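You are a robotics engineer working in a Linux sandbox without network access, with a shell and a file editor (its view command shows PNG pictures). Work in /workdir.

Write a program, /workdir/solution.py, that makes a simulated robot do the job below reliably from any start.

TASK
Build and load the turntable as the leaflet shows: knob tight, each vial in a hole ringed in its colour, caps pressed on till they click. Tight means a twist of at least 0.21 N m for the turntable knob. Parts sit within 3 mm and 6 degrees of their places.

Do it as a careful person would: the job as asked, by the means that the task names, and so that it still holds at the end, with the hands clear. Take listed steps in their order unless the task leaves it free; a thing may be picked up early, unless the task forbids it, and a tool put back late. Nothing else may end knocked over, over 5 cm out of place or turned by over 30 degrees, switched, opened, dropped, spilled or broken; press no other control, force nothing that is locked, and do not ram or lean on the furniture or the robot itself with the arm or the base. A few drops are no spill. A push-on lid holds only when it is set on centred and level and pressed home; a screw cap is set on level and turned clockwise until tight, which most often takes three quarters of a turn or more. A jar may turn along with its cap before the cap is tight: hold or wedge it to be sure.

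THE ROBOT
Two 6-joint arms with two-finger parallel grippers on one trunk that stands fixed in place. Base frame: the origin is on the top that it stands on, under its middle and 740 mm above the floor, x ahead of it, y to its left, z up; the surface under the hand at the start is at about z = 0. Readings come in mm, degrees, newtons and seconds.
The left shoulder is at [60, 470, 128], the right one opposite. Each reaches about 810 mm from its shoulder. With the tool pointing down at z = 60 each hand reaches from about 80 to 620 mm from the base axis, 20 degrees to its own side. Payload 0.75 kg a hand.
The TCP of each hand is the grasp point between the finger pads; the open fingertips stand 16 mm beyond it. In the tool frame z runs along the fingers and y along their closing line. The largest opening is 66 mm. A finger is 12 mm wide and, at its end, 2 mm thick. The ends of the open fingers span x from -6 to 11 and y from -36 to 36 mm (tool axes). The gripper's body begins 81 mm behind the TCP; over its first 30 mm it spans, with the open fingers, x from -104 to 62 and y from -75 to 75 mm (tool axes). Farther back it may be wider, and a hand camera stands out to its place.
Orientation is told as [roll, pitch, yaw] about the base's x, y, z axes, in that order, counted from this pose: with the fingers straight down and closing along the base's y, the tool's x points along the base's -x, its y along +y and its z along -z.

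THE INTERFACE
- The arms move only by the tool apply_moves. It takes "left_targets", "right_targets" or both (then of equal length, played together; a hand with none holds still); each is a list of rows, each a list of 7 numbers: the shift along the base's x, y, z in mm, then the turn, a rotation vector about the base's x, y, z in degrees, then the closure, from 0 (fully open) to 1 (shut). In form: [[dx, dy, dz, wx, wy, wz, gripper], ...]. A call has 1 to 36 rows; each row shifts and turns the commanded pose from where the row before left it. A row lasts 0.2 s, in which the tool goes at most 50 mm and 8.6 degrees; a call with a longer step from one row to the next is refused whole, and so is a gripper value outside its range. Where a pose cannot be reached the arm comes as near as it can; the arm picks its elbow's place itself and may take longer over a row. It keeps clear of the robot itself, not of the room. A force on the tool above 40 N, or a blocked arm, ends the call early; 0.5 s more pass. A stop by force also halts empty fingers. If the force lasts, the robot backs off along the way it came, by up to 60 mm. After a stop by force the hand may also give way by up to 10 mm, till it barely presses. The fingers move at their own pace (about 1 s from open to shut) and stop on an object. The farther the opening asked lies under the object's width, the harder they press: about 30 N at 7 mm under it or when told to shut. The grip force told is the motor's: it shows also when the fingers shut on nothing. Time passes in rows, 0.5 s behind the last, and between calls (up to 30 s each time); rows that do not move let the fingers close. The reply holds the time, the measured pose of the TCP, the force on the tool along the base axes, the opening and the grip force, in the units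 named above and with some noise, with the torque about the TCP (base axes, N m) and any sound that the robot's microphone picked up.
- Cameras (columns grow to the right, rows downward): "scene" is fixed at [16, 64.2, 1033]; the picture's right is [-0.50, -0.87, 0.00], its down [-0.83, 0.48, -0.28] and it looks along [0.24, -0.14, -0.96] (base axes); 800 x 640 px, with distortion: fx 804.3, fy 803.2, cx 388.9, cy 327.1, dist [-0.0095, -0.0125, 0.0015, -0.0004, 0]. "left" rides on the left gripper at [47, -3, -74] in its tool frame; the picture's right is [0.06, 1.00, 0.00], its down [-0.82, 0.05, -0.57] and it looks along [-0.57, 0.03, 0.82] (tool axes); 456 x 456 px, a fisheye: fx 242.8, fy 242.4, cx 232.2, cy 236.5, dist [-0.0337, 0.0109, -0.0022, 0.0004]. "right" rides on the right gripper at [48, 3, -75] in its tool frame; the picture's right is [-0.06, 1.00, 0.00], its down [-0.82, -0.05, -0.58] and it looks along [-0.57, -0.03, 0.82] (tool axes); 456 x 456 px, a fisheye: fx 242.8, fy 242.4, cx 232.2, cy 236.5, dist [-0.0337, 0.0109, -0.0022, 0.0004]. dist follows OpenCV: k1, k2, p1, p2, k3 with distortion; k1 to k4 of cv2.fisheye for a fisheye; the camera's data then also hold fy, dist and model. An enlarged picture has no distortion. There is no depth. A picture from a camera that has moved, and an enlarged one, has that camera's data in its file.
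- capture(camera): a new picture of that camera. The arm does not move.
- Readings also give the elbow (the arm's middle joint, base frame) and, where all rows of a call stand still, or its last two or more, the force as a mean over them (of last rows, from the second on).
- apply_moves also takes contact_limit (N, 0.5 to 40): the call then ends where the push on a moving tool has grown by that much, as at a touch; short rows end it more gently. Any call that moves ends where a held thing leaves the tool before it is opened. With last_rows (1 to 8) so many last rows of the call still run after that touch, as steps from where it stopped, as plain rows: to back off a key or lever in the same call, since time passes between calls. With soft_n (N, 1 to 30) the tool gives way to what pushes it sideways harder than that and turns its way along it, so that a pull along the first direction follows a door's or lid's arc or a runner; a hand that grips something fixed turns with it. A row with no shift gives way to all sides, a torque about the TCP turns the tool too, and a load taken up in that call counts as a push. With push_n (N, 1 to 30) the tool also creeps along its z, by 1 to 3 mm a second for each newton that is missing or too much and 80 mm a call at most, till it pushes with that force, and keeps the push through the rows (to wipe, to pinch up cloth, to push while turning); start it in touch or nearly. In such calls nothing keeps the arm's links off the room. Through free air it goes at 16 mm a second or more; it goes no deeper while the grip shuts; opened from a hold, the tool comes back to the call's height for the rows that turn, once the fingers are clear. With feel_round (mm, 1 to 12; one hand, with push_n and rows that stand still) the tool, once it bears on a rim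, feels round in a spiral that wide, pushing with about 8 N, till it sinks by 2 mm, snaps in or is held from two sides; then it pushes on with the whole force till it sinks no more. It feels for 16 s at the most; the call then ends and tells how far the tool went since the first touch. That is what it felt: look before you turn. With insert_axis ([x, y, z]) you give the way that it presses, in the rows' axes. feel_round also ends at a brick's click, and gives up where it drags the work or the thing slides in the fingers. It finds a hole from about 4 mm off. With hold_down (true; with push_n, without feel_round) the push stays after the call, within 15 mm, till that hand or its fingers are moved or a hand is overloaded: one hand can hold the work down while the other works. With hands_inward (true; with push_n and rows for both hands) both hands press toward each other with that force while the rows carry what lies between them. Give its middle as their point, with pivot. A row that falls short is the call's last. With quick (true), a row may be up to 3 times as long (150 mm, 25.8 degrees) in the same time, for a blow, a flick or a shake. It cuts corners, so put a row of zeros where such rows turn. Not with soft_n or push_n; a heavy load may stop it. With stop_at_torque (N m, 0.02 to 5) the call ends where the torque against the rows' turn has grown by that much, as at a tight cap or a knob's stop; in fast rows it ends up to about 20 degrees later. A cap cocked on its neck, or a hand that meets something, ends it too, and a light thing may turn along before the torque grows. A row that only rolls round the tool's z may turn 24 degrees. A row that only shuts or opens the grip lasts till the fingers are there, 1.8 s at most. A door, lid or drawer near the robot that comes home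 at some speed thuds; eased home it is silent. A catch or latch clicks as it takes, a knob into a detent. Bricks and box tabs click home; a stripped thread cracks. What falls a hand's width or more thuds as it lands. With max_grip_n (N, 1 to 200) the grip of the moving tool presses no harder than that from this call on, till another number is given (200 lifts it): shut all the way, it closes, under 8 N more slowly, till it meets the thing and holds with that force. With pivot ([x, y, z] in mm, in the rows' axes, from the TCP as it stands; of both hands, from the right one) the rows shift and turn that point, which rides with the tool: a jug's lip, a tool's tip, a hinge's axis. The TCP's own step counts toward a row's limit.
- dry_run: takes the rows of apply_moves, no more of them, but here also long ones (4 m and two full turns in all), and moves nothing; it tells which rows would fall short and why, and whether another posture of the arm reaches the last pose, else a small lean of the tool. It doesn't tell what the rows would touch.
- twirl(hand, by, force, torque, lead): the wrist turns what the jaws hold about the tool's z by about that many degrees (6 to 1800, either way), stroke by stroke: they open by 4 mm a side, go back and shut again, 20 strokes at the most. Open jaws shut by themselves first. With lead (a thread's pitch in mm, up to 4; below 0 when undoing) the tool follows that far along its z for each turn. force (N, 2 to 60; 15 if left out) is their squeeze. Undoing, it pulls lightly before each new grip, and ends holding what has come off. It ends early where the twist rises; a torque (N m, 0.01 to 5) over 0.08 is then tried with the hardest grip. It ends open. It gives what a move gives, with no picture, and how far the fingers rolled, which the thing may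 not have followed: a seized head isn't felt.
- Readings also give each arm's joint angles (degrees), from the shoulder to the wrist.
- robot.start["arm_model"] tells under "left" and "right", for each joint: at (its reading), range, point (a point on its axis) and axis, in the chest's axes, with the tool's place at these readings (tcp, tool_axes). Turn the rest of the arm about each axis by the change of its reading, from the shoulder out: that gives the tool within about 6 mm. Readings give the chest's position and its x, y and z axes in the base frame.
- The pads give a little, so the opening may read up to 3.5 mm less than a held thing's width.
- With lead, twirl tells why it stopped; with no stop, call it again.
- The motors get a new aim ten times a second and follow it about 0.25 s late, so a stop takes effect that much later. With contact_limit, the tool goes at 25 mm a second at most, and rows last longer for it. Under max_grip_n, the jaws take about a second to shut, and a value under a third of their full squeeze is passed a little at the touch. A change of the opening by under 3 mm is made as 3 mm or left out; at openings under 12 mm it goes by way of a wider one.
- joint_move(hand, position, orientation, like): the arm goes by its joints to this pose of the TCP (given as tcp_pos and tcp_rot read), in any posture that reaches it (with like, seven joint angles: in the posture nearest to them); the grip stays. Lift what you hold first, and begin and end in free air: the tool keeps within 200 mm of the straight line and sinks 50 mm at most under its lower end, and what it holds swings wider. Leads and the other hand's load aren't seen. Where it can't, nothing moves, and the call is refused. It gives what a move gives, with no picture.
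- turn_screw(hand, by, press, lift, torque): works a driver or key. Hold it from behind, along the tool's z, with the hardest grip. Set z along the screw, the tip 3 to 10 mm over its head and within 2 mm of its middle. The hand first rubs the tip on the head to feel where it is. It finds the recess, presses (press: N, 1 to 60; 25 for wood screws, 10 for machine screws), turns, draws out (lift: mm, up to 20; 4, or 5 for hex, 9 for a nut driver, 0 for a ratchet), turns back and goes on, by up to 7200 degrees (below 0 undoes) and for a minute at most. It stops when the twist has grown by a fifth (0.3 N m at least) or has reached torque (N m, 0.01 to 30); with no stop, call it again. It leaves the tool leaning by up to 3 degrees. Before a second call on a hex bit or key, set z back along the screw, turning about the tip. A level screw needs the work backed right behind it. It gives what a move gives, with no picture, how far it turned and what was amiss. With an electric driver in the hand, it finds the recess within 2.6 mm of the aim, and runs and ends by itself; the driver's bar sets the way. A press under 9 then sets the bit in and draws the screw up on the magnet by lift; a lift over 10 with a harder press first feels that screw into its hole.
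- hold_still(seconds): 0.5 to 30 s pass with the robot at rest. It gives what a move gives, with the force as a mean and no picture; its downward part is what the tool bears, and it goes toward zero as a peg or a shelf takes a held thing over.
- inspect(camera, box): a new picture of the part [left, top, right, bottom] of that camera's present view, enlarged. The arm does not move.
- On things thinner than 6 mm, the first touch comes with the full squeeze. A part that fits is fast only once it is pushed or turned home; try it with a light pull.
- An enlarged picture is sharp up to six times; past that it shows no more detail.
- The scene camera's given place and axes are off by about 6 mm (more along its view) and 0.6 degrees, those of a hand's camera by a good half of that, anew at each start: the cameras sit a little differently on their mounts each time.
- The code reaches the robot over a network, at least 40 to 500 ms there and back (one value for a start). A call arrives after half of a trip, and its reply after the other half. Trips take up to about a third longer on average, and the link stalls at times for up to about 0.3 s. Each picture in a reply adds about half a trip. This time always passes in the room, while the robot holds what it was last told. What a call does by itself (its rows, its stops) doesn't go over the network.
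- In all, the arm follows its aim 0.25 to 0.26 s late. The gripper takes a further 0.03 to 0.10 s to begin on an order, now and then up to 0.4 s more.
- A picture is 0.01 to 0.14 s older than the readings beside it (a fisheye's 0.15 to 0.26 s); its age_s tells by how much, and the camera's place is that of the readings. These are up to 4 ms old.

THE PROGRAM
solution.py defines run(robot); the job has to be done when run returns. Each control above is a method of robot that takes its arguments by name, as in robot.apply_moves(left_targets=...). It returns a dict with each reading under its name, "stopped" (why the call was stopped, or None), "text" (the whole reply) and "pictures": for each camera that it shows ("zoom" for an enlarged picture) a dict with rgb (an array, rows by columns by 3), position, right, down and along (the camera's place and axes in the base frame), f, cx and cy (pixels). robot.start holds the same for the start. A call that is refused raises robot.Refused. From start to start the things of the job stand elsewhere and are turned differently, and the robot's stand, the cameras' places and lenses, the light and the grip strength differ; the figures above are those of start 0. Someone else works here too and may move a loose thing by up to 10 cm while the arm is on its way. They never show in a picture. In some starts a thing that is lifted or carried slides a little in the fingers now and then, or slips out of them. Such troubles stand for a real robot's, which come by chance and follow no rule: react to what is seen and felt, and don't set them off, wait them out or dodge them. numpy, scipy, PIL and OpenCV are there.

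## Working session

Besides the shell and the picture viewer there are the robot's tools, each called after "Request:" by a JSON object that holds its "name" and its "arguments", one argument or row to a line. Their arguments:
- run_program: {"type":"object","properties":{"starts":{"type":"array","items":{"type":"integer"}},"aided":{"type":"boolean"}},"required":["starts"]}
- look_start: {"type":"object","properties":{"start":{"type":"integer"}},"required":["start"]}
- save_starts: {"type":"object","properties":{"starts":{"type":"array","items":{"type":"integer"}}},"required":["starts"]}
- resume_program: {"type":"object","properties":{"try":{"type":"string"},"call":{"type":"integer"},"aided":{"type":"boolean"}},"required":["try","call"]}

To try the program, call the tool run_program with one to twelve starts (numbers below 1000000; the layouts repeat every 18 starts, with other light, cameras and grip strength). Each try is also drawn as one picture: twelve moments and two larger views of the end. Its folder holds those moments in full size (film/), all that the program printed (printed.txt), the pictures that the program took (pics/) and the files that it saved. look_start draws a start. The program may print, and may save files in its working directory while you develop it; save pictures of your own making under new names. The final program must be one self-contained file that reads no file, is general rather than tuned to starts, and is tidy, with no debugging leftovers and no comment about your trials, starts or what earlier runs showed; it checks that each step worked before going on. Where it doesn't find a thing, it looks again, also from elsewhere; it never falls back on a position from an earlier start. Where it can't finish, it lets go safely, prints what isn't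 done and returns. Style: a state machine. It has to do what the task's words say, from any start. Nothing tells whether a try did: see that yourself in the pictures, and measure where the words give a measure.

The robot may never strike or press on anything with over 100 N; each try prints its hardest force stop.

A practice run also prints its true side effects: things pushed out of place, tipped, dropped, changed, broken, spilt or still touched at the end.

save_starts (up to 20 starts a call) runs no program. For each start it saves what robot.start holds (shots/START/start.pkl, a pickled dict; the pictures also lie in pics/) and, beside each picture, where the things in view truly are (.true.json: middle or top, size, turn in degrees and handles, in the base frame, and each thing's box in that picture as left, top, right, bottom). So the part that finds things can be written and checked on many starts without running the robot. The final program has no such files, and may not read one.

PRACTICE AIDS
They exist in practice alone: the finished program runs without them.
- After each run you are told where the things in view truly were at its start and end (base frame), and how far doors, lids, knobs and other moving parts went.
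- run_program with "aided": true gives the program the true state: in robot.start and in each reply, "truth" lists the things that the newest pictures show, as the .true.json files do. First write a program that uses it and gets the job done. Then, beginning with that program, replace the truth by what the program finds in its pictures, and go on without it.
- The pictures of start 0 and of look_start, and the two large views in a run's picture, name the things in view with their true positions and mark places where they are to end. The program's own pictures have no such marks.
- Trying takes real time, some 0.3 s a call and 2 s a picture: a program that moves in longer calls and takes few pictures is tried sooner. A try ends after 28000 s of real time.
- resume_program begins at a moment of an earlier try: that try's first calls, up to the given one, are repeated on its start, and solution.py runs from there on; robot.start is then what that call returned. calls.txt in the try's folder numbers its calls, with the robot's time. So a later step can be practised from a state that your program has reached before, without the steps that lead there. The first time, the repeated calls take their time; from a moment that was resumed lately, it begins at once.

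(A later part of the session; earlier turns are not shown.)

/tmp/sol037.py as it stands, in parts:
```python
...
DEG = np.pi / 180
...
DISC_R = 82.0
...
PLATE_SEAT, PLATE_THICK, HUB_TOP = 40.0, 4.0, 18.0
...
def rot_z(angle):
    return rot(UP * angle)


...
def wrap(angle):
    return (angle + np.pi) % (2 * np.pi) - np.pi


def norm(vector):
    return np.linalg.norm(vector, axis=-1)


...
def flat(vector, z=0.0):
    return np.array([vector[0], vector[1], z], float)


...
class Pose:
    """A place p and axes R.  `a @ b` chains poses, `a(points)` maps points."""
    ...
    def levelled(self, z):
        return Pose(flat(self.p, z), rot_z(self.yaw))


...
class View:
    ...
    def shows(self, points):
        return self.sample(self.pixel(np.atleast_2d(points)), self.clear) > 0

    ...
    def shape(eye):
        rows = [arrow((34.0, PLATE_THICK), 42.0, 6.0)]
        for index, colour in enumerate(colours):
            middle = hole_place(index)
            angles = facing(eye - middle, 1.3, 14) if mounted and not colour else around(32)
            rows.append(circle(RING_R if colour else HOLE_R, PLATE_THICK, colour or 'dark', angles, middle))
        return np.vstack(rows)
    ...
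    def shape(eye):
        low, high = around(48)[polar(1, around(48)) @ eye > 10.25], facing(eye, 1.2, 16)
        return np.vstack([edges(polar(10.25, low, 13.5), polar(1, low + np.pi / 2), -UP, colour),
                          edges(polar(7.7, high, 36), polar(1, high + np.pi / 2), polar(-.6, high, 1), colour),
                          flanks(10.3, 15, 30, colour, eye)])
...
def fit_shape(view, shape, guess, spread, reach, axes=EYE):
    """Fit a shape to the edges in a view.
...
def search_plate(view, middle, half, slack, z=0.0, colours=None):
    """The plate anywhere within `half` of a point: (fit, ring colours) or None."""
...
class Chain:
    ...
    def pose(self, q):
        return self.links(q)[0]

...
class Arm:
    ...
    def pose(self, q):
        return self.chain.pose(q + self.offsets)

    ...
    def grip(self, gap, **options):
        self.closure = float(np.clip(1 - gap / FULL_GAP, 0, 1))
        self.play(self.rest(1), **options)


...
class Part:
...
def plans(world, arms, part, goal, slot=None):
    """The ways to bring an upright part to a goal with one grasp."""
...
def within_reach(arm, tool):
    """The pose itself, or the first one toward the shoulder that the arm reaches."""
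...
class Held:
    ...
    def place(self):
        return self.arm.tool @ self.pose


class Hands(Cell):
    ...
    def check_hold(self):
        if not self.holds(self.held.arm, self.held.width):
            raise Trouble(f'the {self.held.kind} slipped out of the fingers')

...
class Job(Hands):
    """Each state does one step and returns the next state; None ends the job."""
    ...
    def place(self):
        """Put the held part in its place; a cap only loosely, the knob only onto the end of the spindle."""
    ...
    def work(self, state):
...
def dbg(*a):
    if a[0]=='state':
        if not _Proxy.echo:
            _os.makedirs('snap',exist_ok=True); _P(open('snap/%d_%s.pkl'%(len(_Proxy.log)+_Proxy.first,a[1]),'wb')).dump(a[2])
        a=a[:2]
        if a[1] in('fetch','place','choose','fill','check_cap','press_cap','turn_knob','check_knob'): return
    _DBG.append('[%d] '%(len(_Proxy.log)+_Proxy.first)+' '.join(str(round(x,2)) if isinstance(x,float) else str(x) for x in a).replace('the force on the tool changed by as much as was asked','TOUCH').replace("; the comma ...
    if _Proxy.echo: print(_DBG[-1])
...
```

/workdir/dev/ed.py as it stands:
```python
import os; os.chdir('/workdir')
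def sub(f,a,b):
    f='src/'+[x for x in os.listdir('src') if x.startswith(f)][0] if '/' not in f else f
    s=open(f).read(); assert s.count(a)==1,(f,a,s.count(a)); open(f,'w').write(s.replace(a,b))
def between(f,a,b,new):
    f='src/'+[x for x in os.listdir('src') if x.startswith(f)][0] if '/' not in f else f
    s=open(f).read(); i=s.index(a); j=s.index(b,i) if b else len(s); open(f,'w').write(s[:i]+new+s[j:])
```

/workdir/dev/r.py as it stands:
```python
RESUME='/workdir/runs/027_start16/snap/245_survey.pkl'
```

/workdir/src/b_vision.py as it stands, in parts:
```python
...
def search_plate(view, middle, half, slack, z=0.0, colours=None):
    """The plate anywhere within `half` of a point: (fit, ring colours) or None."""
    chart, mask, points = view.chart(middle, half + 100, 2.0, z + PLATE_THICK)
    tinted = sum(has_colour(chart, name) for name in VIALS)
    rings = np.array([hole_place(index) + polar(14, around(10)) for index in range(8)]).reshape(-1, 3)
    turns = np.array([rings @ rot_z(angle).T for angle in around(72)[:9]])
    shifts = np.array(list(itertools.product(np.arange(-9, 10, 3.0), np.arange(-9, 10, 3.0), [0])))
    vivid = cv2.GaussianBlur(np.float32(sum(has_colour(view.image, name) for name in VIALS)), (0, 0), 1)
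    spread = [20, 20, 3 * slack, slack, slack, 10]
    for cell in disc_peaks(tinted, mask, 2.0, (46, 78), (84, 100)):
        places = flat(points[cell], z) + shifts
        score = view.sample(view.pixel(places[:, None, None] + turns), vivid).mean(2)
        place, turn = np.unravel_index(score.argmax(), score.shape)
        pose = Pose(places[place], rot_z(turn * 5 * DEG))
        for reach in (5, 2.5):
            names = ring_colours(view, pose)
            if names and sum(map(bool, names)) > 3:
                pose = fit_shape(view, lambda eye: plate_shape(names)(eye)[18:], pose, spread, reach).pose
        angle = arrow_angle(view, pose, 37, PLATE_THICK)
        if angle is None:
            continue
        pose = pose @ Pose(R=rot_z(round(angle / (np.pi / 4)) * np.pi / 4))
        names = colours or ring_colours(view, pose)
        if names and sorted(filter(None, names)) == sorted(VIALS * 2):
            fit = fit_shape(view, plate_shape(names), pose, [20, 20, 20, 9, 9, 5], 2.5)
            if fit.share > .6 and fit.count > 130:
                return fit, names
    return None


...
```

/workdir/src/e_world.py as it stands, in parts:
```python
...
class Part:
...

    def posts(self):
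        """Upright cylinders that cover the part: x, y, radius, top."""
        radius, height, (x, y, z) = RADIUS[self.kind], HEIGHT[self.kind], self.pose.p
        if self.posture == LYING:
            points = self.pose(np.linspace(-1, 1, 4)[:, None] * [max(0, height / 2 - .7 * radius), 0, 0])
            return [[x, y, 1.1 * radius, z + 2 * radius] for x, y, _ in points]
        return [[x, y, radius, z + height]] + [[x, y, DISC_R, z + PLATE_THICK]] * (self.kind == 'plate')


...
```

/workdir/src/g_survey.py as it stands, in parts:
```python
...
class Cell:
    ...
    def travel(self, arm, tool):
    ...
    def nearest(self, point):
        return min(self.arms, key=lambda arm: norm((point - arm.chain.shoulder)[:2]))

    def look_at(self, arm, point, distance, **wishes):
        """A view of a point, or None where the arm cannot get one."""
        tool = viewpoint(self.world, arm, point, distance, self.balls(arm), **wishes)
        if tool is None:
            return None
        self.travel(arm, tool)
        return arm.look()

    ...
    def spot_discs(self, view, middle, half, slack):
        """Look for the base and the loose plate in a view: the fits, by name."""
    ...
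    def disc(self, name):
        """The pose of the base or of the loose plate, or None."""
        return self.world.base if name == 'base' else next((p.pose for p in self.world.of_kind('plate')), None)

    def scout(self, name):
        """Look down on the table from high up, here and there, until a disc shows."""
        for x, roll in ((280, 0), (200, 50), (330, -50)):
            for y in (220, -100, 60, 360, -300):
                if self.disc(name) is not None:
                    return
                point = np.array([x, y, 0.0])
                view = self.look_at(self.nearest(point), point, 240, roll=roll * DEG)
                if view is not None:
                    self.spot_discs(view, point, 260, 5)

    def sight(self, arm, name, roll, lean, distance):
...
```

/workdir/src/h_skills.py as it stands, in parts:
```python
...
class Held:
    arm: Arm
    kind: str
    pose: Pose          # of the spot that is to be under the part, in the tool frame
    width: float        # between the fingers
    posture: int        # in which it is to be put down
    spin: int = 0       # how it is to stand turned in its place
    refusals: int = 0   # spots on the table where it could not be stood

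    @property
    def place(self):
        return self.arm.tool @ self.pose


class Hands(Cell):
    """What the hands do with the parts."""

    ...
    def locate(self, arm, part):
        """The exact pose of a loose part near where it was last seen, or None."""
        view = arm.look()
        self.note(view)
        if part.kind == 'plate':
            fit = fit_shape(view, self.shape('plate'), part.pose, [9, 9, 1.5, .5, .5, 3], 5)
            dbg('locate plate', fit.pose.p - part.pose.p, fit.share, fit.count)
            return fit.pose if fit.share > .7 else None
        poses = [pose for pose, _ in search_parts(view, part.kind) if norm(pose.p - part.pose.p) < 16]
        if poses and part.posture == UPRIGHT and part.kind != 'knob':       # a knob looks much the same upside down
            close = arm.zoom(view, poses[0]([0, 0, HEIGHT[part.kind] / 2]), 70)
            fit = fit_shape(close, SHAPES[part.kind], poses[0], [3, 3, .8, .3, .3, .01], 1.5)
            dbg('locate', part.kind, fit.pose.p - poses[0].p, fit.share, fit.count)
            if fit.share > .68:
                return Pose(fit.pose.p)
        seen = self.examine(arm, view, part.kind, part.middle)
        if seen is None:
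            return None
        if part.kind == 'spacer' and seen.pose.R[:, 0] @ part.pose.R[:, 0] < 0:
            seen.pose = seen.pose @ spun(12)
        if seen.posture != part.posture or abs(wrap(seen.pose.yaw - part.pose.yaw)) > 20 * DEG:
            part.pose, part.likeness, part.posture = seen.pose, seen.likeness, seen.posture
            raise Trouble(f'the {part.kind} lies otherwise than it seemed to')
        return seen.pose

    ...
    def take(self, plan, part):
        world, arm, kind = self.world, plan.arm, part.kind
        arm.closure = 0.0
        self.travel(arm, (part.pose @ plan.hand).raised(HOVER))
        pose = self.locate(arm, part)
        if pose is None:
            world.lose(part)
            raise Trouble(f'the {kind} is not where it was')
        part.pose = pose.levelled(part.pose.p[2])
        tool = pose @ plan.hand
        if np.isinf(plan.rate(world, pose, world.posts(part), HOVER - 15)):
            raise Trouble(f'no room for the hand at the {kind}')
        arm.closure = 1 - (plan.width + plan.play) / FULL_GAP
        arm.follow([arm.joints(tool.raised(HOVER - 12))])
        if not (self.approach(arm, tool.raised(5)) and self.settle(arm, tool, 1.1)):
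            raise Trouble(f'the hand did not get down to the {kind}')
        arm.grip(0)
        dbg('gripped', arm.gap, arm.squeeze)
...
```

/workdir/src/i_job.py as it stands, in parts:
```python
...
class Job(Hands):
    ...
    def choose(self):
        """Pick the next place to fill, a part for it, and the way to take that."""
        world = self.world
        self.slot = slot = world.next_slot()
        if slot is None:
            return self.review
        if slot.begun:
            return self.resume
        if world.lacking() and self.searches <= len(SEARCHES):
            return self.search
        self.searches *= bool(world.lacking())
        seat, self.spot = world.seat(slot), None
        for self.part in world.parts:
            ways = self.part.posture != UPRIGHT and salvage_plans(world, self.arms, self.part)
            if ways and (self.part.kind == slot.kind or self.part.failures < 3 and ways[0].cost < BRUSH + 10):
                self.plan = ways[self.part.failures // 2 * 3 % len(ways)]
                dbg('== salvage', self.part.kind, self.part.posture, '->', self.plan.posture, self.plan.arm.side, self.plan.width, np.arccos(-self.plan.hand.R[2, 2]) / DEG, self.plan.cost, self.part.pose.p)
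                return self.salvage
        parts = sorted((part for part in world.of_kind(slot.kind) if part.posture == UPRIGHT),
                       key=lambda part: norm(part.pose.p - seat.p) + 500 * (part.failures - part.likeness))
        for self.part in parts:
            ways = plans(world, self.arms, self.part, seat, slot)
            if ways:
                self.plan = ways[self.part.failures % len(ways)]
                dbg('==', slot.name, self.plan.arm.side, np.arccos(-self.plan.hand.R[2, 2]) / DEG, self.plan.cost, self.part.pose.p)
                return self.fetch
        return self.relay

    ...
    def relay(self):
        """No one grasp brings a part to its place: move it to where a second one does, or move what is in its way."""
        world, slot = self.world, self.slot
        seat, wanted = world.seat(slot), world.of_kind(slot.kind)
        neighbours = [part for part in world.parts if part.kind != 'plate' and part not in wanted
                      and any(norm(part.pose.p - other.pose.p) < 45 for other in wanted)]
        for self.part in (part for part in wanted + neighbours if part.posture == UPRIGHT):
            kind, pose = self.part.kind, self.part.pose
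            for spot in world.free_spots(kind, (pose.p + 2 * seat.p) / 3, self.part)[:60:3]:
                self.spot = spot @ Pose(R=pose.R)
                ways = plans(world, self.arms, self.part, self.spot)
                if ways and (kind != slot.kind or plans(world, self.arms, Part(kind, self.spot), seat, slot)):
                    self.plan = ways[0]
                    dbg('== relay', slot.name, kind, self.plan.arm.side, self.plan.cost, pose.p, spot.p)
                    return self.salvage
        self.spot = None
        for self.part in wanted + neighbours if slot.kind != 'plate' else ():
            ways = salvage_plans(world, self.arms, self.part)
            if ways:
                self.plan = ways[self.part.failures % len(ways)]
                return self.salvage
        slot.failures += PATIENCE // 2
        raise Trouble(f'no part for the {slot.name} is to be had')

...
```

Request:
{"name": "run_program", "arguments": {
  "starts": [36,37,38,39,40,41,42,43]
}}

```text
start 36: the program ran to its end; ended at 1130 s after 632 calls; force stops 0; side effects: none; picture: runs/037_start36/film.png
truly, at the start (base frame, mm): turntable base middle [352.0, -14.0, 35.0], turned -102.0 degrees; brass spacer middle [212.0, 227.0, 8.0], turned -121.0 degrees; brass spacer middle [219.0, 154.0, 8.0], turned -11.0 degrees; brass spacer middle [89.0, -3.0, 8.0], turned -9.0 degrees; hole plate middle [357.0, 211.0, 9.0], turned 168.0 degrees; blue banded vial middle [481.0, -348.0, 23.0], turned -125.0 degrees; orange banded vial middle [186.0, -111.0, 23.0], turned -65.0 degrees; green banded vial middle [99.0, -313.0, 23.0], turned 150.0 degrees; orange banded vial middle [188.0, -183.0, 23.0], turned 112.0 degrees; green banded vial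 middle [255.0, -219.0, 23.0], turned 102.0 degrees; blue banded vial middle [203.0, -375.0, 23.0], turned 137.0 degrees; turntable knob middle [211.0, 78.0, 8.0], turned 159.0 degrees; snap cap middle [224.0, -268.0, 6.0], turned -34.0 degrees; snap cap middle [143.0, -297.0, 6.0], turned -138.0 degrees; snap cap middle [322.0, -450.0, 6.0], turned -2.0 degrees; snap cap middle [63.0, -65.0, 6.0], turned -33.0 degrees
truly, at the end (base frame, mm): turntable base middle [352.0, -15.0, 35.0], turned -103.0 degrees; hole plate middle [352.0, -14.0, 49.0], turned -103.0 degrees; blue banded vial middle [292.0, 0.0, 47.0], turned -78.0 degrees; orange banded vial middle [299.0, -47.0, 47.0], turned -75.0 degrees; green banded vial middle [413.0, -27.0, 47.0], turned 32.0 degrees; orange banded vial middle [385.0, -66.0, 47.0], turned 99.0 degrees; green banded vial middle [338.0, -74.0, 47.0], turned 117.0 degrees; blue banded vial middle [405.0, 19.0, 47.0], turned -102.0 degrees; turntable knob middle [352.0, -15.0, 66.0], turned 124.0 degrees; snap cap middle [299.0, -47.0, 67.0], turned -15.0 degrees; snap cap middle [385.0, -66.0, 68.0], turned -151.0 degrees; snap cap middle [412.0, -27.0, 68.0], turned 43.0 degrees; snap cap middle [338.0, -74.0, 67.0], turned -75.0 degrees; snap cap middle [292.0, 0.0, 67.0], turned -135.0 degrees; snap cap middle [405.0, 19.0, 67.0], turned 72.0 degrees; black indicator electrode middle [321.0, 460.0, 56.0], turned -90.0 degrees
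The turntable is built and loaded.
calls 632 real 557

start 37: the program ran to its end; ended at 1480 s after 649 calls; force stops 0; side effects: none; picture: runs/037_start37/film.png
truly, at the start (base frame, mm): turntable base middle [347.0, -35.0, 35.0], turned -91.0 degrees; brass spacer middle [338.0, 389.0, 8.0], turned 104.0 degrees; brass spacer middle [149.0, 102.0, 8.0], turned -97.0 degrees; brass spacer middle [87.0, 181.0, 8.0], turned -164.0 degrees; hole plate middle [406.0, 209.0, 9.0], turned -94.0 degrees; blue banded vial middle [395.0, 89.0, 23.0], turned -93.0 degrees; orange banded vial middle [164.0, -362.0, 23.0], turned -57.0 degrees; green banded vial middle [474.0, -109.0, 23.0], turned 95.0 degrees; orange banded vial middle [102.0, -71.0, 23.0], turned -141.0 degrees; green banded vial middle [190.0, -128.0, 23.0], turned 161.0 degrees; blue banded vial middle [281.0, -187.0, 23.0], turned 153.0 degrees; turntable knob middle [247.0, 176.0, 8.0], turned -122.0 degrees; snap cap middle [493.0, -215.0, 6.0], turned 155.0 degrees; snap cap middle [462.0, -51.0, 6.0], turned -152.0 degrees; snap cap middle [315.0, -260.0, 6.0], turned 60.0 degrees; snap cap middle [170.0, -68.0, 6.0], turned -163.0 degrees
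truly, at the end (base frame, mm): turntable base middle [345.0, -38.0, 35.0], turned -93.0 degrees; hole plate middle [345.0, -37.0, 49.0], turned -93.0 degrees; blue banded vial middle [283.0, -34.0, 47.0], turned -111.0 degrees; orange banded vial middle [387.0, -83.0, 47.0], turned -45.0 degrees; green banded vial middle [342.0, -99.0, 47.0], turned 115.0 degrees; orange banded vial middle [299.0, -79.0, 47.0], turned -156.0 degrees; green banded vial middle [407.0, -40.0, 47.0], turned 98.0 degrees; blue banded vial middle [392.0, 5.0, 47.0], turned 120.0 degrees; turntable knob middle [345.0, -38.0, 66.0], turned -175.0 degrees; snap cap middle [342.0, -99.0, 67.0], turned -139.0 degrees; snap cap middle [387.0, -83.0, 67.0], turned 99.0 degrees; snap cap middle [299.0, -79.0, 68.0], turned 72.0 degrees; snap cap middle [283.0, -34.0, 68.0], turned 178.0 degrees; snap cap middle [392.0, 5.0, 68.0], turned -161.0 degrees; snap cap middle [407.0, -40.0, 67.0], turned -47.0 degrees; gas inlet tube middle [371.0, 470.0, 54.0], turned -90.0 degrees
The turntable is built and loaded.
calls 649 real 692

start 38: the program ran to its end; ended at 1236 s after 652 calls; force stops 0; side effects: none; picture: runs/037_start38/film.png
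truly, at the start (base frame, mm): turntable base middle [328.0, -25.0, 35.0], turned -4.0 degrees; brass spacer middle [232.0, -155.0, 8.0], turned -70.0 degrees; brass spacer middle [166.0, 45.0, 8.0], turned 168.0 degrees; brass spacer middle [178.0, 270.0, 8.0], turned 179.0 degrees; hole plate middle [337.0, 268.0, 9.0], turned -29.0 degrees; blue banded vial middle [162.0, -86.0, 23.0], turned -87.0 degrees; orange banded vial middle [316.0, -174.0, 23.0], turned -176.0 degrees; green banded vial middle [315.0, -344.0, 23.0], turned 90.0 degrees; orange banded vial middle [162.0, -374.0, 23.0], turned -179.0 degrees; green banded vial middle [631.0, -226.0, 23.0], turned -54.0 degrees; blue banded vial middle [173.0, -231.0, 23.0], turned 45.0 degrees; turntable knob middle [104.0, 134.0, 8.0], turned -85.0 degrees; snap cap middle [194.0, -34.0, 6.0], turned -3.0 degrees; snap cap middle [315.0, -302.0, 6.0], turned -5.0 degrees; snap cap middle [424.0, -143.0, 6.0], turned -19.0 degrees; snap cap middle [113.0, -229.0, 6.0], turned -59.0 degrees
truly, at the end (base frame, mm): turntable base middle [328.0, -25.0, 35.0], turned -5.0 degrees; hole plate middle [328.0, -25.0, 49.0], turned -4.0 degrees; blue banded vial middle [323.0, -87.0, 47.0], turned -106.0 degrees; orange banded vial middle [369.0, -72.0, 47.0], turned -165.0 degrees; green banded vial middle [391.0, -30.0, 47.0], turned 123.0 degrees; orange banded vial middle [376.0, 16.0, 47.0], turned 86.0 degrees; green banded vial middle [333.0, 38.0, 47.0], turned -13.0 degrees; blue banded vial middle [287.0, 22.0, 47.0], turned 35.0 degrees; turntable knob middle [328.0, -25.0, 66.0], turned -111.0 degrees; snap cap middle [369.0, -72.0, 67.0], turned -20.0 degrees; snap cap middle [376.0, 16.0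, 67.0], turned 20.0 degrees; snap cap middle [323.0, -87.0, 67.0], turned -10.0 degrees; snap cap middle [333.0, 38.0, 67.0], turned -79.0 degrees; snap cap middle [287.0, 22.0, 67.0], turned -4.0 degrees; snap cap middle [391.0, -30.0, 67.0], turned 4.0 degrees; rubber septum middle [319.0, 470.0, 35.0], turned -90.0 degrees
fetch: the orange is not where it was
The turntable is built and loaded.
calls 652 real 631

start 39: the program ran to its end; ended at 1158 s after 635 calls; force stops 0; side effects: none; picture: runs/037_start39/film.png
truly, at the start (base frame, mm): turntable base middle [281.0, -23.0, 35.0], turned -88.0 degrees; brass spacer middle [222.0, 181.0, 8.0], turned -58.0 degrees; brass spacer middle [-13.0, 128.0, 8.0], turned 43.0 degrees; brass spacer middle [269.0, 99.0, 8.0], turned 136.0 degrees; hole plate middle [352.0, 225.0, 9.0], turned 7.0 degrees; blue banded vial middle [233.0, -186.0, 23.0], turned 134.0 degrees; orange banded vial middle [154.0, 149.0, 23.0], turned -12.0 degrees; green banded vial middle [93.0, -155.0, 23.0], turned -8.0 degrees; orange banded vial middle [366.0, -326.0, 23.0], turned 25.0 degrees; green banded vial middle [418.0, -90.0, 23.0], turned -116.0 degrees; blue banded vial middle [142.0, -138.0, 23.0], turned 133.0 degrees; turntable knob middle [95.0, 284.0, 8.0], turned 117.0 degrees; snap cap middle [544.0, -183.0, 6.0], turned 23.0 degrees; snap cap middle [416.0, 14.0, 6.0], turned -166.0 degrees; snap cap middle [312.0, -321.0, 6.0], turned 160.0 degrees; snap cap middle [50.0, -104.0, 6.0], turned 61.0 degrees
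truly, at the end (base frame, mm): turntable base middle [281.0, -23.0, 35.0], turned -88.0 degrees; hole plate middle [281.0, -24.0, 49.0], turned -88.0 degrees; blue banded vial middle [324.0, 21.0, 47.0], turned 136.0 degrees; orange banded vial middle [239.0, -69.0, 47.0], turned 4.0 degrees; green banded vial middle [343.0, -22.0, 47.0], turned -52.0 degrees; orange banded vial middle [326.0, -66.0, 47.0], turned 43.0 degrees; green banded vial middle [283.0, -85.0, 47.0], turned -102.0 degrees; blue banded vial middle [219.0, -26.0, 47.0], turned 117.0 degrees; turntable knob middle [281.0, -23.0, 66.0], turned 113.0 degrees; snap cap middle [326.0, -66.0, 68.0], turned 142.0 degrees; snap cap middle [239.0, -69.0, 67.0], turned 164.0 degrees; snap cap middle [283.0, -85.0, 67.0], turned 163.0 degrees; snap cap middle [343.0, -22.0, 67.0], turned 47.0 degrees; snap cap middle [219.0, -26.0, 67.0], turned -150.0 degrees; snap cap middle [324.0, 21.0, 67.0], turned -80.0 degrees; gas inlet tube middle [321.0, 520.0, 54.0], turned -90.0 degrees
The turntable is built and loaded.
calls 635 real 560

start 40: the program ran to its end; ended at 1091 s after 617 calls; force stops 0; side effects: none; picture: runs/037_start40/film.png
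truly, at the start (base frame, mm): turntable base middle [330.0, -90.0, 35.0], turned -79.0 degrees; brass spacer middle [78.0, -45.0, 8.0], turned 17.0 degrees; brass spacer middle [135.0, -211.0, 8.0], turned 44.0 degrees; brass spacer middle [93.0, 71.0, 8.0], turned -23.0 degrees; hole plate middle [374.0, 107.0, 9.0], turned -89.0 degrees; blue banded vial middle [474.0, -95.0, 23.0], turned 58.0 degrees; orange banded vial middle [589.0, -287.0, 23.0], turned 160.0 degrees; green banded vial middle [292.0, -231.0, 23.0], turned -145.0 degrees; orange banded vial middle [539.0, -276.0, 23.0], turned 164.0 degrees; green banded vial middle [130.0, -110.0, 23.0], turned -5.0 degrees; blue banded vial middle [318.0, -305.0, 23.0], turned 87.0 degrees; turntable knob middle [217.0, 228.0, 8.0], turned -29.0 degrees; snap cap middle [476.0, -49.0, 6.0], turned 106.0 degrees; snap cap middle [276.0, -475.0, 6.0], turned 153.0 degrees; snap cap middle [175.0, -263.0, 6.0], turned -133.0 degrees; snap cap middle [131.0, -306.0, 6.0], turned -155.0 degrees
truly, at the end (base frame, mm): turntable base middle [255.0, -83.0, 35.0], turned -86.0 degrees; hole plate middle [255.0, -83.0, 49.0], turned -86.0 degrees; blue banded vial middle [193.0, -87.0, 47.0], turned 91.0 degrees; orange banded vial middle [302.0, -124.0, 47.0], turned -84.0 degrees; green banded vial middle [317.0, -79.0, 47.0], turned -157.0 degrees; orange banded vial middle [214.0, -130.0, 47.0], turned 152.0 degrees; green banded vial middle [259.0, -146.0, 47.0], turned -2.0 degrees; blue banded vial middle [296.0, -37.0, 47.0], turned 120.0 degrees; turntable knob middle [255.0, -83.0, 66.0], turned -72.0 degrees; snap cap middle [302.0, -124.0, 68.0], turned 125.0 degrees; snap cap middle [317.0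, -79.0, 67.0], turned -143.0 degrees; snap cap middle [193.0, -87.0, 68.0], turned -116.0 degrees; snap cap middle [214.0, -130.0, 67.0], turned -151.0 degrees; snap cap middle [296.0, -37.0, 67.0], turned 109.0 degrees; snap cap middle [259.0, -146.0, 67.0], turned 140.0 degrees; black indicator electrode middle [371.0, 460.0, 56.0], turned -90.0 degrees
The turntable is built and loaded.
calls 617 real 543

start 41: the program ran to its end; ended at 1212 s after 630 calls; force stops 0; side effects: none; picture: runs/037_start41/film.png
truly, at the start (base frame, mm): turntable base middle [343.0, -62.0, 35.0], turned 7.0 degrees; brass spacer middle [206.0, 338.0, 8.0], turned 145.0 degrees; brass spacer middle [454.0, 77.0, 8.0], turned 65.0 degrees; brass spacer middle [254.0, 252.0, 8.0], turned -116.0 degrees; hole plate middle [397.0, 245.0, 9.0], turned -172.0 degrees; blue banded vial middle [355.0, -395.0, 23.0], turned -44.0 degrees; orange banded vial middle [575.0, -161.0, 23.0], turned -58.0 degrees; green banded vial middle [535.0, -206.0, 23.0], turned -58.0 degrees; orange banded vial middle [224.0, -338.0, 23.0], turned -97.0 degrees; green banded vial middle [490.0, -154.0, 23.0], turned -125.0 degrees; blue banded vial middle [269.0, -186.0, 23.0], turned -139.0 degrees; turntable knob middle [192.0, 55.0, 8.0], turned 127.0 degrees; snap cap middle [591.0, -238.0, 6.0], turned 84.0 degrees; snap cap middle [463.0, -24.0, 6.0], turned 77.0 degrees; snap cap middle [146.0, -228.0, 6.0], turned 27.0 degrees; snap cap middle [185.0, -46.0, 6.0], turned -29.0 degrees
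truly, at the end (base frame, mm): turntable base middle [343.0, -63.0, 35.0], turned 6.0 degrees; hole plate middle [343.0, -63.0, 49.0], turned 6.0 degrees; blue banded vial middle [294.0, -23.0, 47.0], turned -6.0 degrees; orange banded vial middle [391.0, -102.0, 47.0], turned -128.0 degrees; green banded vial middle [336.0, -1.0, 47.0], turned -7.0 degrees; orange banded vial middle [381.0, -15.0, 47.0], turned -62.0 degrees; green banded vial middle [404.0, -56.0, 47.0], turned -118.0 degrees; blue banded vial middle [350.0, -124.0, 47.0], turned -132.0 degrees; turntable knob middle [343.0, -63.0, 66.0], turned -56.0 degrees; snap cap middle [404.0, -56.0, 67.0], turned 122.0 degrees; snap cap middle [350.0, -124.0, 67.0], turned 8.0 degrees; snap cap middle [294.0, -23.0, 68.0], turned 18.0 degrees; snap cap middle [391.0, -102.0, 67.0], turned -53.0 degrees; snap cap middle [336.0, -1.0, 67.0], turned -92.0 degrees; snap cap middle [381.0, -15.0, 67.0], turned 116.0 degrees; narrow joint sleeve middle [319.0, 510.0, 33.0], turned -90.0 degrees
fetch: the spacer is not where it was
The turntable is built and loaded.
calls 630 real 616

start 42: the program ran to its end; ended at 1172 s after 634 calls; force stops 0; side effects: none; picture: runs/037_start42/film.png
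truly, at the start (base frame, mm): turntable base middle [206.0, -60.0, 35.0], turned -81.0 degrees; brass spacer middle [55.0, 68.0, 8.0], turned 159.0 degrees; brass spacer middle [159.0, 70.0, 8.0], turned 104.0 degrees; hole plate middle [287.0, 191.0, 9.0], turned -90.0 degrees; blue banded vial middle [347.0, -113.0, 23.0], turned -148.0 degrees; orange banded vial middle [192.0, -286.0, 23.0], turned 94.0 degrees; green banded vial middle [418.0, -348.0, 23.0], turned 89.0 degrees; orange banded vial middle [147.0, -308.0, 23.0], turned -5.0 degrees; green banded vial middle [132.0, -362.0, 23.0], turned 36.0 degrees; blue banded vial middle [469.0, -244.0, 23.0], turned 10.0 degrees; turntable knob middle [276.0, 365.0, 8.0], turned 143.0 degrees; snap cap middle [106.0, 117.0, 6.0], turned -23.0 degrees; snap cap middle [332.0, -417.0, 6.0], turned -34.0 degrees; snap cap middle [-17.0, -149.0, 6.0], turned -35.0 degrees; snap cap middle [73.0, -172.0, 6.0], turned -1.0 degrees; snap cap middle [341.0, 75.0, 6.0], turned 39.0 degrees
truly, at the end (base frame, mm): turntable base middle [206.0, -59.0, 35.0], turned -82.0 degrees; hole plate middle [205.0, -59.0, 49.0], turned -81.0 degrees; blue banded vial middle [144.0, -69.0, 47.0], turned -124.0 degrees; orange banded vial middle [169.0, -110.0, 47.0], turned 120.0 degrees; green banded vial middle [267.0, -50.0, 47.0], turned 114.0 degrees; orange banded vial middle [255.0, -96.0, 47.0], turned 5.0 degrees; green banded vial middle [215.0, -120.0, 47.0], turned 47.0 degrees; blue banded vial middle [242.0, -9.0, 47.0], turned 80.0 degrees; turntable knob middle [206.0, -59.0, 66.0], turned 72.0 degrees; snap cap middle [215.0, -120.0, 67.0], turned -44.0 degrees; snap cap middle [242.0, -9.0, 67.0],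 turned 20.0 degrees; snap cap middle [267.0, -50.0, 67.0], turned -86.0 degrees; snap cap middle [144.0, -69.0, 67.0], turned -6.0 degrees; snap cap middle [255.0, -96.0, 68.0], turned 21.0 degrees; snap cap middle [169.0, -110.0, 68.0], turned -179.0 degrees; gas inlet tube middle [271.0, 470.0, 54.0], turned -90.0 degrees
The turntable is built and loaded.
calls 634 real 580

start 43: the program ran to its end; ended at 1269 s after 653 calls; force stops 0; side effects: none; picture: runs/037_start43/film.png
truly, at the start (base frame, mm): turntable base middle [272.0, -77.0, 35.0], turned -97.0 degrees; brass spacer middle [145.0, -89.0, 8.0], turned -69.0 degrees; brass spacer middle [400.0, 5.0, 8.0], turned 17.0 degrees; brass spacer middle [220.0, 54.0, 8.0], turned -113.0 degrees; hole plate middle [346.0, 261.0, 9.0], turned -3.0 degrees; blue banded vial middle [244.0, -419.0, 23.0], turned 33.0 degrees; orange banded vial middle [410.0, -64.0, 23.0], turned 107.0 degrees; green banded vial middle [117.0, -217.0, 23.0], turned -95.0 degrees; orange banded vial middle [285.0, -210.0, 23.0], turned -83.0 degrees; green banded vial middle [74.0, -311.0, 23.0], turned 132.0 degrees; blue banded vial middle [211.0, -353.0, 23.0], turned 166.0 degrees; turntable knob middle [144.0, 239.0, 8.0], turned 87.0 degrees; snap cap middle [80.0, 45.0, 6.0], turned -168.0 degrees; snap cap middle [182.0, -225.0, 6.0], turned 121.0 degrees; snap cap middle [185.0, -441.0, 6.0], turned -65.0 degrees; snap cap middle [467.0, -315.0, 6.0], turned -29.0 degrees
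truly, at the end (base frame, mm): turntable base middle [272.0, -77.0, 35.0], turned -98.0 degrees; hole plate middle [272.0, -78.0, 49.0], turned -98.0 degrees; blue banded vial middle [322.0, -40.0, 47.0], turned 84.0 degrees; orange banded vial middle [310.0, -126.0, 47.0], turned 98.0 degrees; green banded vial middle [264.0, -139.0, 47.0], turned -103.0 degrees; orange banded vial middle [223.0, -116.0, 47.0], turned -121.0 degrees; green banded vial middle [334.0, -86.0, 47.0], turned 64.0 degrees; blue banded vial middle [211.0, -69.0, 47.0], turned -172.0 degrees; turntable knob middle [272.0, -77.0, 66.0], turned 59.0 degrees; snap cap middle [334.0, -86.0, 68.0], turned -176.0 degrees; snap cap middle [211.0, -69.0, 67.0], turned 129.0 degrees; snap cap middle [322.0, -40.0, 67.0], turned -12.0 degrees; snap cap middle [310.0, -126.0, 67.0], turned 7.0 degrees; snap cap middle [223.0, -116.0, 67.0], turned 119.0 degrees; snap cap middle [264.0, -139.0, 67.0], turned -83.0 degrees; gas inlet tube middle [321.0, 420.0, 54.0], turned -90.0 degrees
The turntable is built and loaded.
calls 653 real 614
```

```bash
cd /workdir; grep -B6 -A2 "search turntable" runs/037_start40/dbg.txt | cut -c1-120; cat dev/res.sh dev/e21.py dev/harness.py dev/build.py; ls runs/037_start43/snap | head -40
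```

```text
[79] settle [-1.1 -0.3  0.0]
[80] settle [ 1.4  0.2 -0.9]
[81] settle [ 0.3 -0.8 -0.0]
[82] gripped 12.4 32.7
[85] turntable [-0.3 -0.5  0.0] [-0.1 -0.0 -0.0] 0.0 101
[87] turntable [ 4.1  0.6 -0.0] [-0.1 -0.0  0.0] 0.0 136
[87] search turntable [256.3 -76.7  -0.4]
[89] turntable [-0.7 -0.8 -0.6] [-0.1 -0.0 -1.0] 0.97 138
[91] turntable [ 0.8 -0.3  0.4] [-0.1 -0.2 -0.1] 0.93 101
#!/bin/bash
# res.sh RUN CALL [extra.py]
cd /workdir; echo "RESUME='$(ls /workdir/runs/$1/snap/$2_*.pkl | tail -1)'" > dev/r.py; cat dev/r.py; python3 dev/build.py dev/r.py $3
def resumed(job,name):
    w=job.world; rng=np.random.default_rng(int(w.base.p[0]))
    for part in list(w.parts):
        if part.kind=='plate': continue
        try:
            spots=w.free_spots(part.kind,part.pose.p,part)
            for spot in spots[:30:3]:
                ways=plans(w,job.arms,part,spot)
                if ways: break
            else: continue
            arm=ways[0].arm; job.take(ways[0],part)
            spin=job.best_spin(spot) or 0
            way=polar(40,rng.uniform(0,6.3))
            job.travel(arm,within_reach(arm,(spot@Pose(R=rot_z(spin))).raised(rng.uniform(45,130)).shifted(-way)@job.held.pose.inv))
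            arm.closure=0.3; arm.follow(arm.line(within_reach(arm,arm.tool.shifted(2*way))),stride=30); job.held=None
            w.fixed.append([*spot.p[:2],15,30])
        except Trouble as t:
            print(t); job.held=None; job.active.grip(60); job.rise(job.active)
    w.fixed=w.fixed[:5]; w.parts=w.of_kind('plate')
    dbg('state','survey',job)
    job.sweep(TABLE); job.sweep(TABLE,60*DEG,130)
    job.scene()

# ---- development harness (not part of the final program)
import pickle as _pk, traceback as _tb, time as _tm, sys as _sys, types as _ty, os as _os, io as _io
np.set_printoptions(precision=1,suppress=True,linewidth=220,floatmode='fixed')
_DBG=[]
class _P(_pk.Pickler):
    def persistent_id(s,o):
        if isinstance(o,_Proxy): return 'robot'
        if isinstance(o,type) and globals().get(o.__name__) is o and o.__module__==Pose.__module__: return o.__name__
class _U(_pk.Unpickler):
    def persistent_load(s,n): return s.robot if n=='robot' else globals()[n]
def dbg(*a):
    if a[0]=='state':
        if not _Proxy.echo:
            _os.makedirs('snap',exist_ok=True); _P(open('snap/%d_%s.pkl'%(len(_Proxy.log)+_Proxy.first,a[1]),'wb')).dump(a[2])
        a=a[:2]
        if a[1] in('fetch','place','choose','fill','check_cap','press_cap','turn_knob','check_knob'): return
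    _DBG.append('[%d] '%(len(_Proxy.log)+_Proxy.first)+' '.join(str(round(x,2)) if isinstance(x,float) else str(x) for x in a).replace('the force on the tool changed by as much as was asked','TOUCH').replace("; the commanded pose now lies on the row's line, as far along as the tool got",'').replace('; the commanded pose is now the measured one','').replace(' (left hand)','').replace(' (right hand)',''))
    if _Proxy.echo: print(_DBG[-1])
def _strip(r):
    r=dict(r); r['pictures']={k:{a:b for a,b in p.items() if a!='rgb'} for k,p in r.get('pictures',{}).items()}; return r
class _Proxy:
    log=[]; echo=False; first=0
    def __init__(s,r): s._r=r; s.start=r.start; s.Refused=r.Refused
    def __getattr__(s,n):
        f=getattr(s._r,n)
        def g(**k):
            try: r=f(**k)
            except s.Refused as e:
                s.log.append((n,k,'REFUSED '+str(e))); raise
            s.log.append((n,k,_strip(r))); return r
        return g
_run=run
def run(robot):
    p=_Proxy(robot); t=_tm.time()
    try:
        if globals().get('RESUME'):
            u=_U(open(RESUME,'rb')); u.robot=p; job=u.load(); n,name=_os.path.basename(RESUME)[:-4].split('_',1); _Proxy.first=int(n)
            globals().get('resumed',lambda job,name:job.work(getattr(job,name)))(job,name)
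        else: _run(p)
    except Exception: print(_tb.format_exc()[-900:])
    finally:
        if not _Proxy.echo:
            _pk.dump((robot.start,p.log),open('calls.pkl','wb')); open('dbg.txt','w').write('\n'.join(_DBG)+'\n')
        print('calls',len(p.log),'real %d'%(_tm.time()-t))
import glob,sys
src=''.join(open(f).read().rstrip('\n')+'\n\n\n' for f in sorted(glob.glob('/workdir/src/[a-y]_*.py')))
if len(sys.argv)>1 and sys.argv[1]=='final':
    import re
    src=''.join(l for l in src.splitlines(True) if not l.lstrip().startswith('dbg('))
    open('/workdir/solution.py','w').write(src.rstrip('\n')+'\n')
else:
    open('/workdir/solution.py','w').write(src+''.join(open(f).read() for f in sys.argv[1:])+open('/workdir/dev/harness.py').read())
compile(open('/workdir/solution.py').read(),'solution.py','exec')
import subprocess; print(subprocess.run('python3 -m pyflakes /workdir/solution.py 2>&1 | grep -v "No module" | head',shell=True,capture_output=True,text=True).stdout,'built')
0_find_discs.pkl
101_choose.pkl
101_fetch.pkl
112_place.pkl
124_choose.pkl
124_fetch.pkl
138_place.pkl
157_choose.pkl
157_fetch.pkl
166_place.pkl
181_choose.pkl
181_relay.pkl
181_salvage.pkl
189_put_aside.pkl
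196_choose.pkl
196_fetch.pkl
205_place.pkl
215_turn_knob.pkl
220_check_knob.pkl
223_turn_knob.pkl
228_check_knob.pkl
231_turn_knob.pkl
236_check_knob.pkl
239_turn_knob.pkl
244_check_knob.pkl
247_turn_knob.pkl
252_check_knob.pkl
256_turn_knob.pkl
261_check_knob.pkl
267_turn_knob.pkl
26_survey.pkl
272_check_knob.pkl
275_turn_knob.pkl
280_check_knob.pkl
287_turn_knob.pkl
294_check_knob.pkl
297_choose.pkl
297_fetch.pkl
297_fill.pkl
305_place.pkl
```

```bash
cd /workdir/dev; cat > /tmp/e.py <<'E'
from ed import *
sub('b_vision',"        for reach in (5, 2.5):\n            names = ring_colours","        for reach in (9, 5, 2.5)[slack < 9:]:\n            names = ring_colours")
sub('e_world','''    def posts(self):
        """Upright cylinders that cover the part: x, y, radius, top."""''','''    @property
    def propped(self):
        """Whether the part is the plate, and rests on something else than the table."""
        return self.kind == 'plate' and (self.pose.p[2] > 3 or self.pose.tilt > 2.5 * DEG)

    def posts(self):
        """Upright cylinders that cover the part: x, y, radius, top."""''')
sub('e_world',"        return [[x, y, radius, z + height]] + [[x, y, DISC_R, z + PLATE_THICK]] * (self.kind == 'plate')",
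"""        rim = z + PLATE_THICK + DISC_R * np.sin(self.pose.tilt)
        return [[x, y, radius, z + height]] + [[x, y, DISC_R, rim]] * (self.kind == 'plate')""")
sub('g_survey','''    def scout(self, name):
        """Look down on the table from high up, here and there, until a disc shows."""
        for x, roll in ((280, 0), (200, 50), (330, -50)):
            for y in (220, -100, 60, 360, -300):
                if self.disc(name) is not None:
                    return
                point = np.array([x, y, 0.0])
                view = self.look_at(self.nearest(point), point, 240, roll=roll * DEG)
                if view is not None:
                    self.spot_discs(view, point, 260, 5)
''','''    def spot_lost_plate(self, view, middle):
        """Look for the plate with a calibrated camera; after a fall it may lean on something."""
        for z, slack in ((0, 5), (15, 12), (30, 12), (50, 12)):
            found = search_plate(view, middle, 260, slack, z, self.world.colours)
            dbg('lost plate', z, found and (found[0].pose.p, found[0].pose.tilt / DEG, found[0].share, found[0].count))
            if found:
                self.world.parts.append(Part('plate', found[0].pose))
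                return

    def scout(self, name):
        """Look down on the table from high up, here and there, until a disc shows."""
        for x, roll in ((280, 0), (200, 50), (330, -50)):
            points = [np.array([x, y, 0.0]) for y in (220, -100, 60, 360, -300)]
            for point in [self.world.last_seen] * bool(self.world.slots) + points:
                if self.disc(name) is not None:
                    return
                view = self.look_at(self.nearest(point), point, 240, roll=roll * DEG)
                if view is not None and self.world.slots:
                    self.spot_lost_plate(view, point)
                elif view is not None:
                    self.spot_discs(view, point, 260, 5)
''')
sub('h_skills',"            fit = fit_shape(view, self.shape('plate'), part.pose, [9, 9, 1.5, .5, .5, 3], 5)",
"""            spread = [9, 9, 9, 5, 5, 3] if part.propped else [9, 9, 1.5, .5, .5, 3]
            fit = fit_shape(view, self.shape('plate'), part.pose, spread, 5)""")
sub('h_skills',"        part.pose = pose.levelled(part.pose.p[2])\n","        part.pose = pose if part.propped else pose.levelled(part.pose.p[2])\n")
sub('i_job','''        for self.part in parts:
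            ways = plans(''','''        for self.part in parts:
            ways = not self.part.propped and plans(''')
sub('i_job',"self.spot = spot @ Pose(R=pose.R)","self.spot = spot @ Pose(R=rot_z(pose.yaw))")
E
PYTHONPATH=. python3 /tmp/e.py
cat > e24.py <<'E'
def resumed(job,name):
    w=job.world; rng=np.random.default_rng(int(w.base.p[0])+SEED); left=list(DROPS); place=Job.place
    def place2(self):
        if self.slot.kind=='plate' and left:
            d,z=left.pop(0); arm=self.held.arm; here=self.held.place
            way=flat(here.p-w.base.p); way=rot_z(rng.uniform(-.5,.5))@way/norm(way)
            goal=Pose(flat(w.base.p+way*d,z),rot_z(w.base.yaw+wrap(here.yaw-w.base.yaw)*min(1,d/250)))
            self.travel(arm,within_reach(arm,goal@self.held.pose.inv))
            arm.grip(50); arm.grip(0); self.slot.failures=0; self.troubles=0
            dbg('DROP',d,z); self.check_hold()
        if self.slot.kind=='knob': return self.finish
        return place(self)
    place2.__name__='place'; Job.place=place2
    job.work(getattr(job,name))
E
echo "SEED=0; DROPS=[(200,90),(130,90),(100,90),(60,90),(20,90)]" > p.py
cd ..; dev/res.sh 037_start43 157 "dev/p.py dev/e24.py"; sed -n 156,158p runs/037_start43/calls.txt | cut -c1-150
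```

```text
RESUME='/workdir/runs/037_start43/snap/157_fetch.pkl'
 built
156 330.9 s apply_moves
157 333.9 s apply_moves
158 336.8 s apply_moves
```

Request:
{"name": "resume_program", "arguments": {
  "try": "037_start43",
  "call": 157
}}

```text
start 43: the program ran to its end; ended at 623 s after 106 calls; force stops 0; side effects: none; picture: runs/038_start43/film.png
truly, at the start (base frame, mm): turntable base middle [272.0, -77.0, 35.0], turned -97.0 degrees; brass spacer middle [145.0, -89.0, 8.0], turned -69.0 degrees; brass spacer middle [400.0, 5.0, 8.0], turned 17.0 degrees; brass spacer middle [220.0, 54.0, 8.0], turned -113.0 degrees; hole plate middle [346.0, 261.0, 9.0], turned -3.0 degrees; blue banded vial middle [244.0, -419.0, 23.0], turned 33.0 degrees; orange banded vial middle [410.0, -64.0, 23.0], turned 107.0 degrees; green banded vial middle [117.0, -217.0, 23.0], turned -95.0 degrees; orange banded vial middle [285.0, -210.0, 23.0], turned -83.0 degrees; green banded vial middle [74.0, -311.0, 23.0], turned 132.0 degrees; blue banded vial middle [211.0, -353.0, 23.0], turned 166.0 degrees; turntable knob middle [144.0, 239.0, 8.0], turned 87.0 degrees; snap cap middle [80.0, 45.0, 6.0], turned -168.0 degrees; snap cap middle [182.0, -225.0, 6.0], turned 121.0 degrees; snap cap middle [185.0, -441.0, 6.0], turned -65.0 degrees; snap cap middle [467.0, -315.0, 6.0], turned -29.0 degrees
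truly, at the end (base frame, mm): turntable base middle [272.0, -77.0, 35.0], turned -97.0 degrees; brass spacer middle [257.0, -106.0, 32.0], turned -87.0 degrees; brass spacer middle [306.0, -81.0, 32.0], turned 100.0 degrees; brass spacer middle [265.0, -43.0, 32.0], turned -104.0 degrees; hole plate middle [247.0, 8.0, 38.0], turned -103.0 degrees; blue banded vial middle [244.0, -419.0, 23.0], turned 33.0 degrees; orange banded vial middle [410.0, -64.0, 23.0], turned 107.0 degrees; green banded vial middle [117.0, -217.0, 23.0], turned -95.0 degrees; orange banded vial middle [285.0, -210.0, 23.0], turned -83.0 degrees; green banded vial middle [74.0, -311.0, 23.0], turned 132.0 degrees; blue banded vial middle [211.0, -353.0, 23.0], turned 166.0 degrees; turntable knob middle [144.0, 239.0, 8.0], turned 87.0 degrees; snap cap middle [80.0, 45.0, 6.0], turned -168.0 degrees; snap cap middle [182.0, -225.0, 6.0], turned 121.0 degrees; snap cap middle [185.0, -441.0, 6.0], turned -65.0 degrees; snap cap middle [467.0, -315.0, 6.0], turned -29.0 degrees
place: the plate slipped out of the fingers
place: the plate slipped out of the fingers
place: the plate slipped out of the fingers
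put_aside: something is in the way of the plate
place: the plate slipped out of the fingers
relay: no part for the hole plate is to be had
relay: no part for the hole plate is to be had
Not done: hole plate, knob, vial in hole 1, vial in hole 2, vial in hole 3, vial in hole 4, vial in hole 5, vial in hole 6, cap in hole 1, cap in hole 2, cap in hole 3, cap in hole 4, cap in hole 5, cap in hole 6
calls 106 real 162
```

```bash
cd /workdir; grep -vE "settle|align|state" runs/038_start43/dbg.txt | cut -c1-140
```

```text
[159] turntable [ 0.2  0.0 -0.1] [0.1 0.1 0.8] 0.93 146
[161] locate plate [-0.5  0.2  0.6] 0.86 260
[165] gripped 29.1 33.1
[169] DROP 200 90
[169] TROUBLE the plate slipped out of the fingers   
[171] search 0 ['plate'] [254.2 123.7   0.0]
[173] lost plate 0 (array([254.3, 123.0,   0.1]), np.float64(0.4313398768449126), np.float64(0.9051094890510949), 274)
[173] == hole plate left 10.0 0.52 [254.3 123.0   0.1]
[175] turntable [-0.0 -0.1  0.0] [-0.1  0.1 -0.9] 0.96 146
[177] locate plate [-0.3  1.0  1.1] 0.88 261
[181] gripped 29.1 33.3
[185] DROP 130 90
[185] TROUBLE the plate slipped out of the fingers   
[187] search 0 ['plate'] [217.7  41.5   0.0]
[189] lost plate 0 (array([216.9,  42.0,  15.0]), np.float64(11.441253124194958), np.float64(0.864963503649635), 274)
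[189] == relay hole plate plate left 0.0 [216.9  42.0  15.0] [330.0 105.0   0.0]
[191] locate plate [-0.4  0.7  1.2] 0.85 254
[195] gripped 29.2 33.4
[198] hold [-0.4  0.3  0.2] [-0.0 -0.0  0.1] 0.92 173
[200] stood [-1.0 -1.0  1.2] 0.27
[202] == hole plate left 10.0 0.36 [329.0 104.0   0.0]
[204] turntable [ 0.2  0.2 -0.2] [ 0.1 -0.0 -0.0] 0.97 146
[206] locate plate [ 0.2 -0.2  1.3] 0.87 252
[210] gripped 28.1 32.8
[214] DROP 100 90
[214] TROUBLE the plate slipped out of the fingers   
[216] search 0 ['plate'] [293.8  22.9   0.0]
[218] lost plate 0 None
[218] lost plate 15 (array([296.1,  25.1,  25.6]), np.float64(17.77779855799329), np.float64(0.8138686131386861), 274)
[218] == relay hole plate plate left 0.14 [296.1  25.1  25.6] [155.0 -70.0   0.0]
[220] locate plate [-0.7  0.7  0.6] 0.79 248
[224] gripped 28.6 33.1
[227] hold [-0.0  0.4  0.1] [-0.1 -0.3 -0.1] 0.89 190
[228] touch [-3.5  1.3 14.7] [-0.8  4.9 -2.2]
[229] touch [-3.4  0.7 14.8] [-0.4  4.3 -0.9]
[230] stood [-2.9 -1.7 19.0] 0.77
[230] TROUBLE something is in the way of the plate   
[233] hold [1.9 0.1 0.9] [  1.4 -12.3  -3.4] 0.86 190
[235] stood [-1.9 -2.3  1.2] 0.25
[237] == hole plate right 0.0 0.03 [178.1  77.7   0.0]
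[240] turntable [-0.3  0.7 -1.7] [-0.1 -0.4 -0.1] 0.94 139
[242] locate plate [ 3.0 -0.4 -0.9] 0.97 254
[250] gripped 28.1 32.6
[254] DROP 60 90
[254] TROUBLE the plate slipped out of the fingers   
[256] search 0 ['plate'] [254.1 -14.7   0.0]
[258] lost plate 0 None
[258] lost plate 15 (array([246.7,   8.3,  29.3]), np.float64(20.830113473585694), np.float64(0.9124087591240876), 274)
[258] TROUBLE no part for the hole plate is to be had   
[260] TROUBLE no part for the hole plate is to be had   
```

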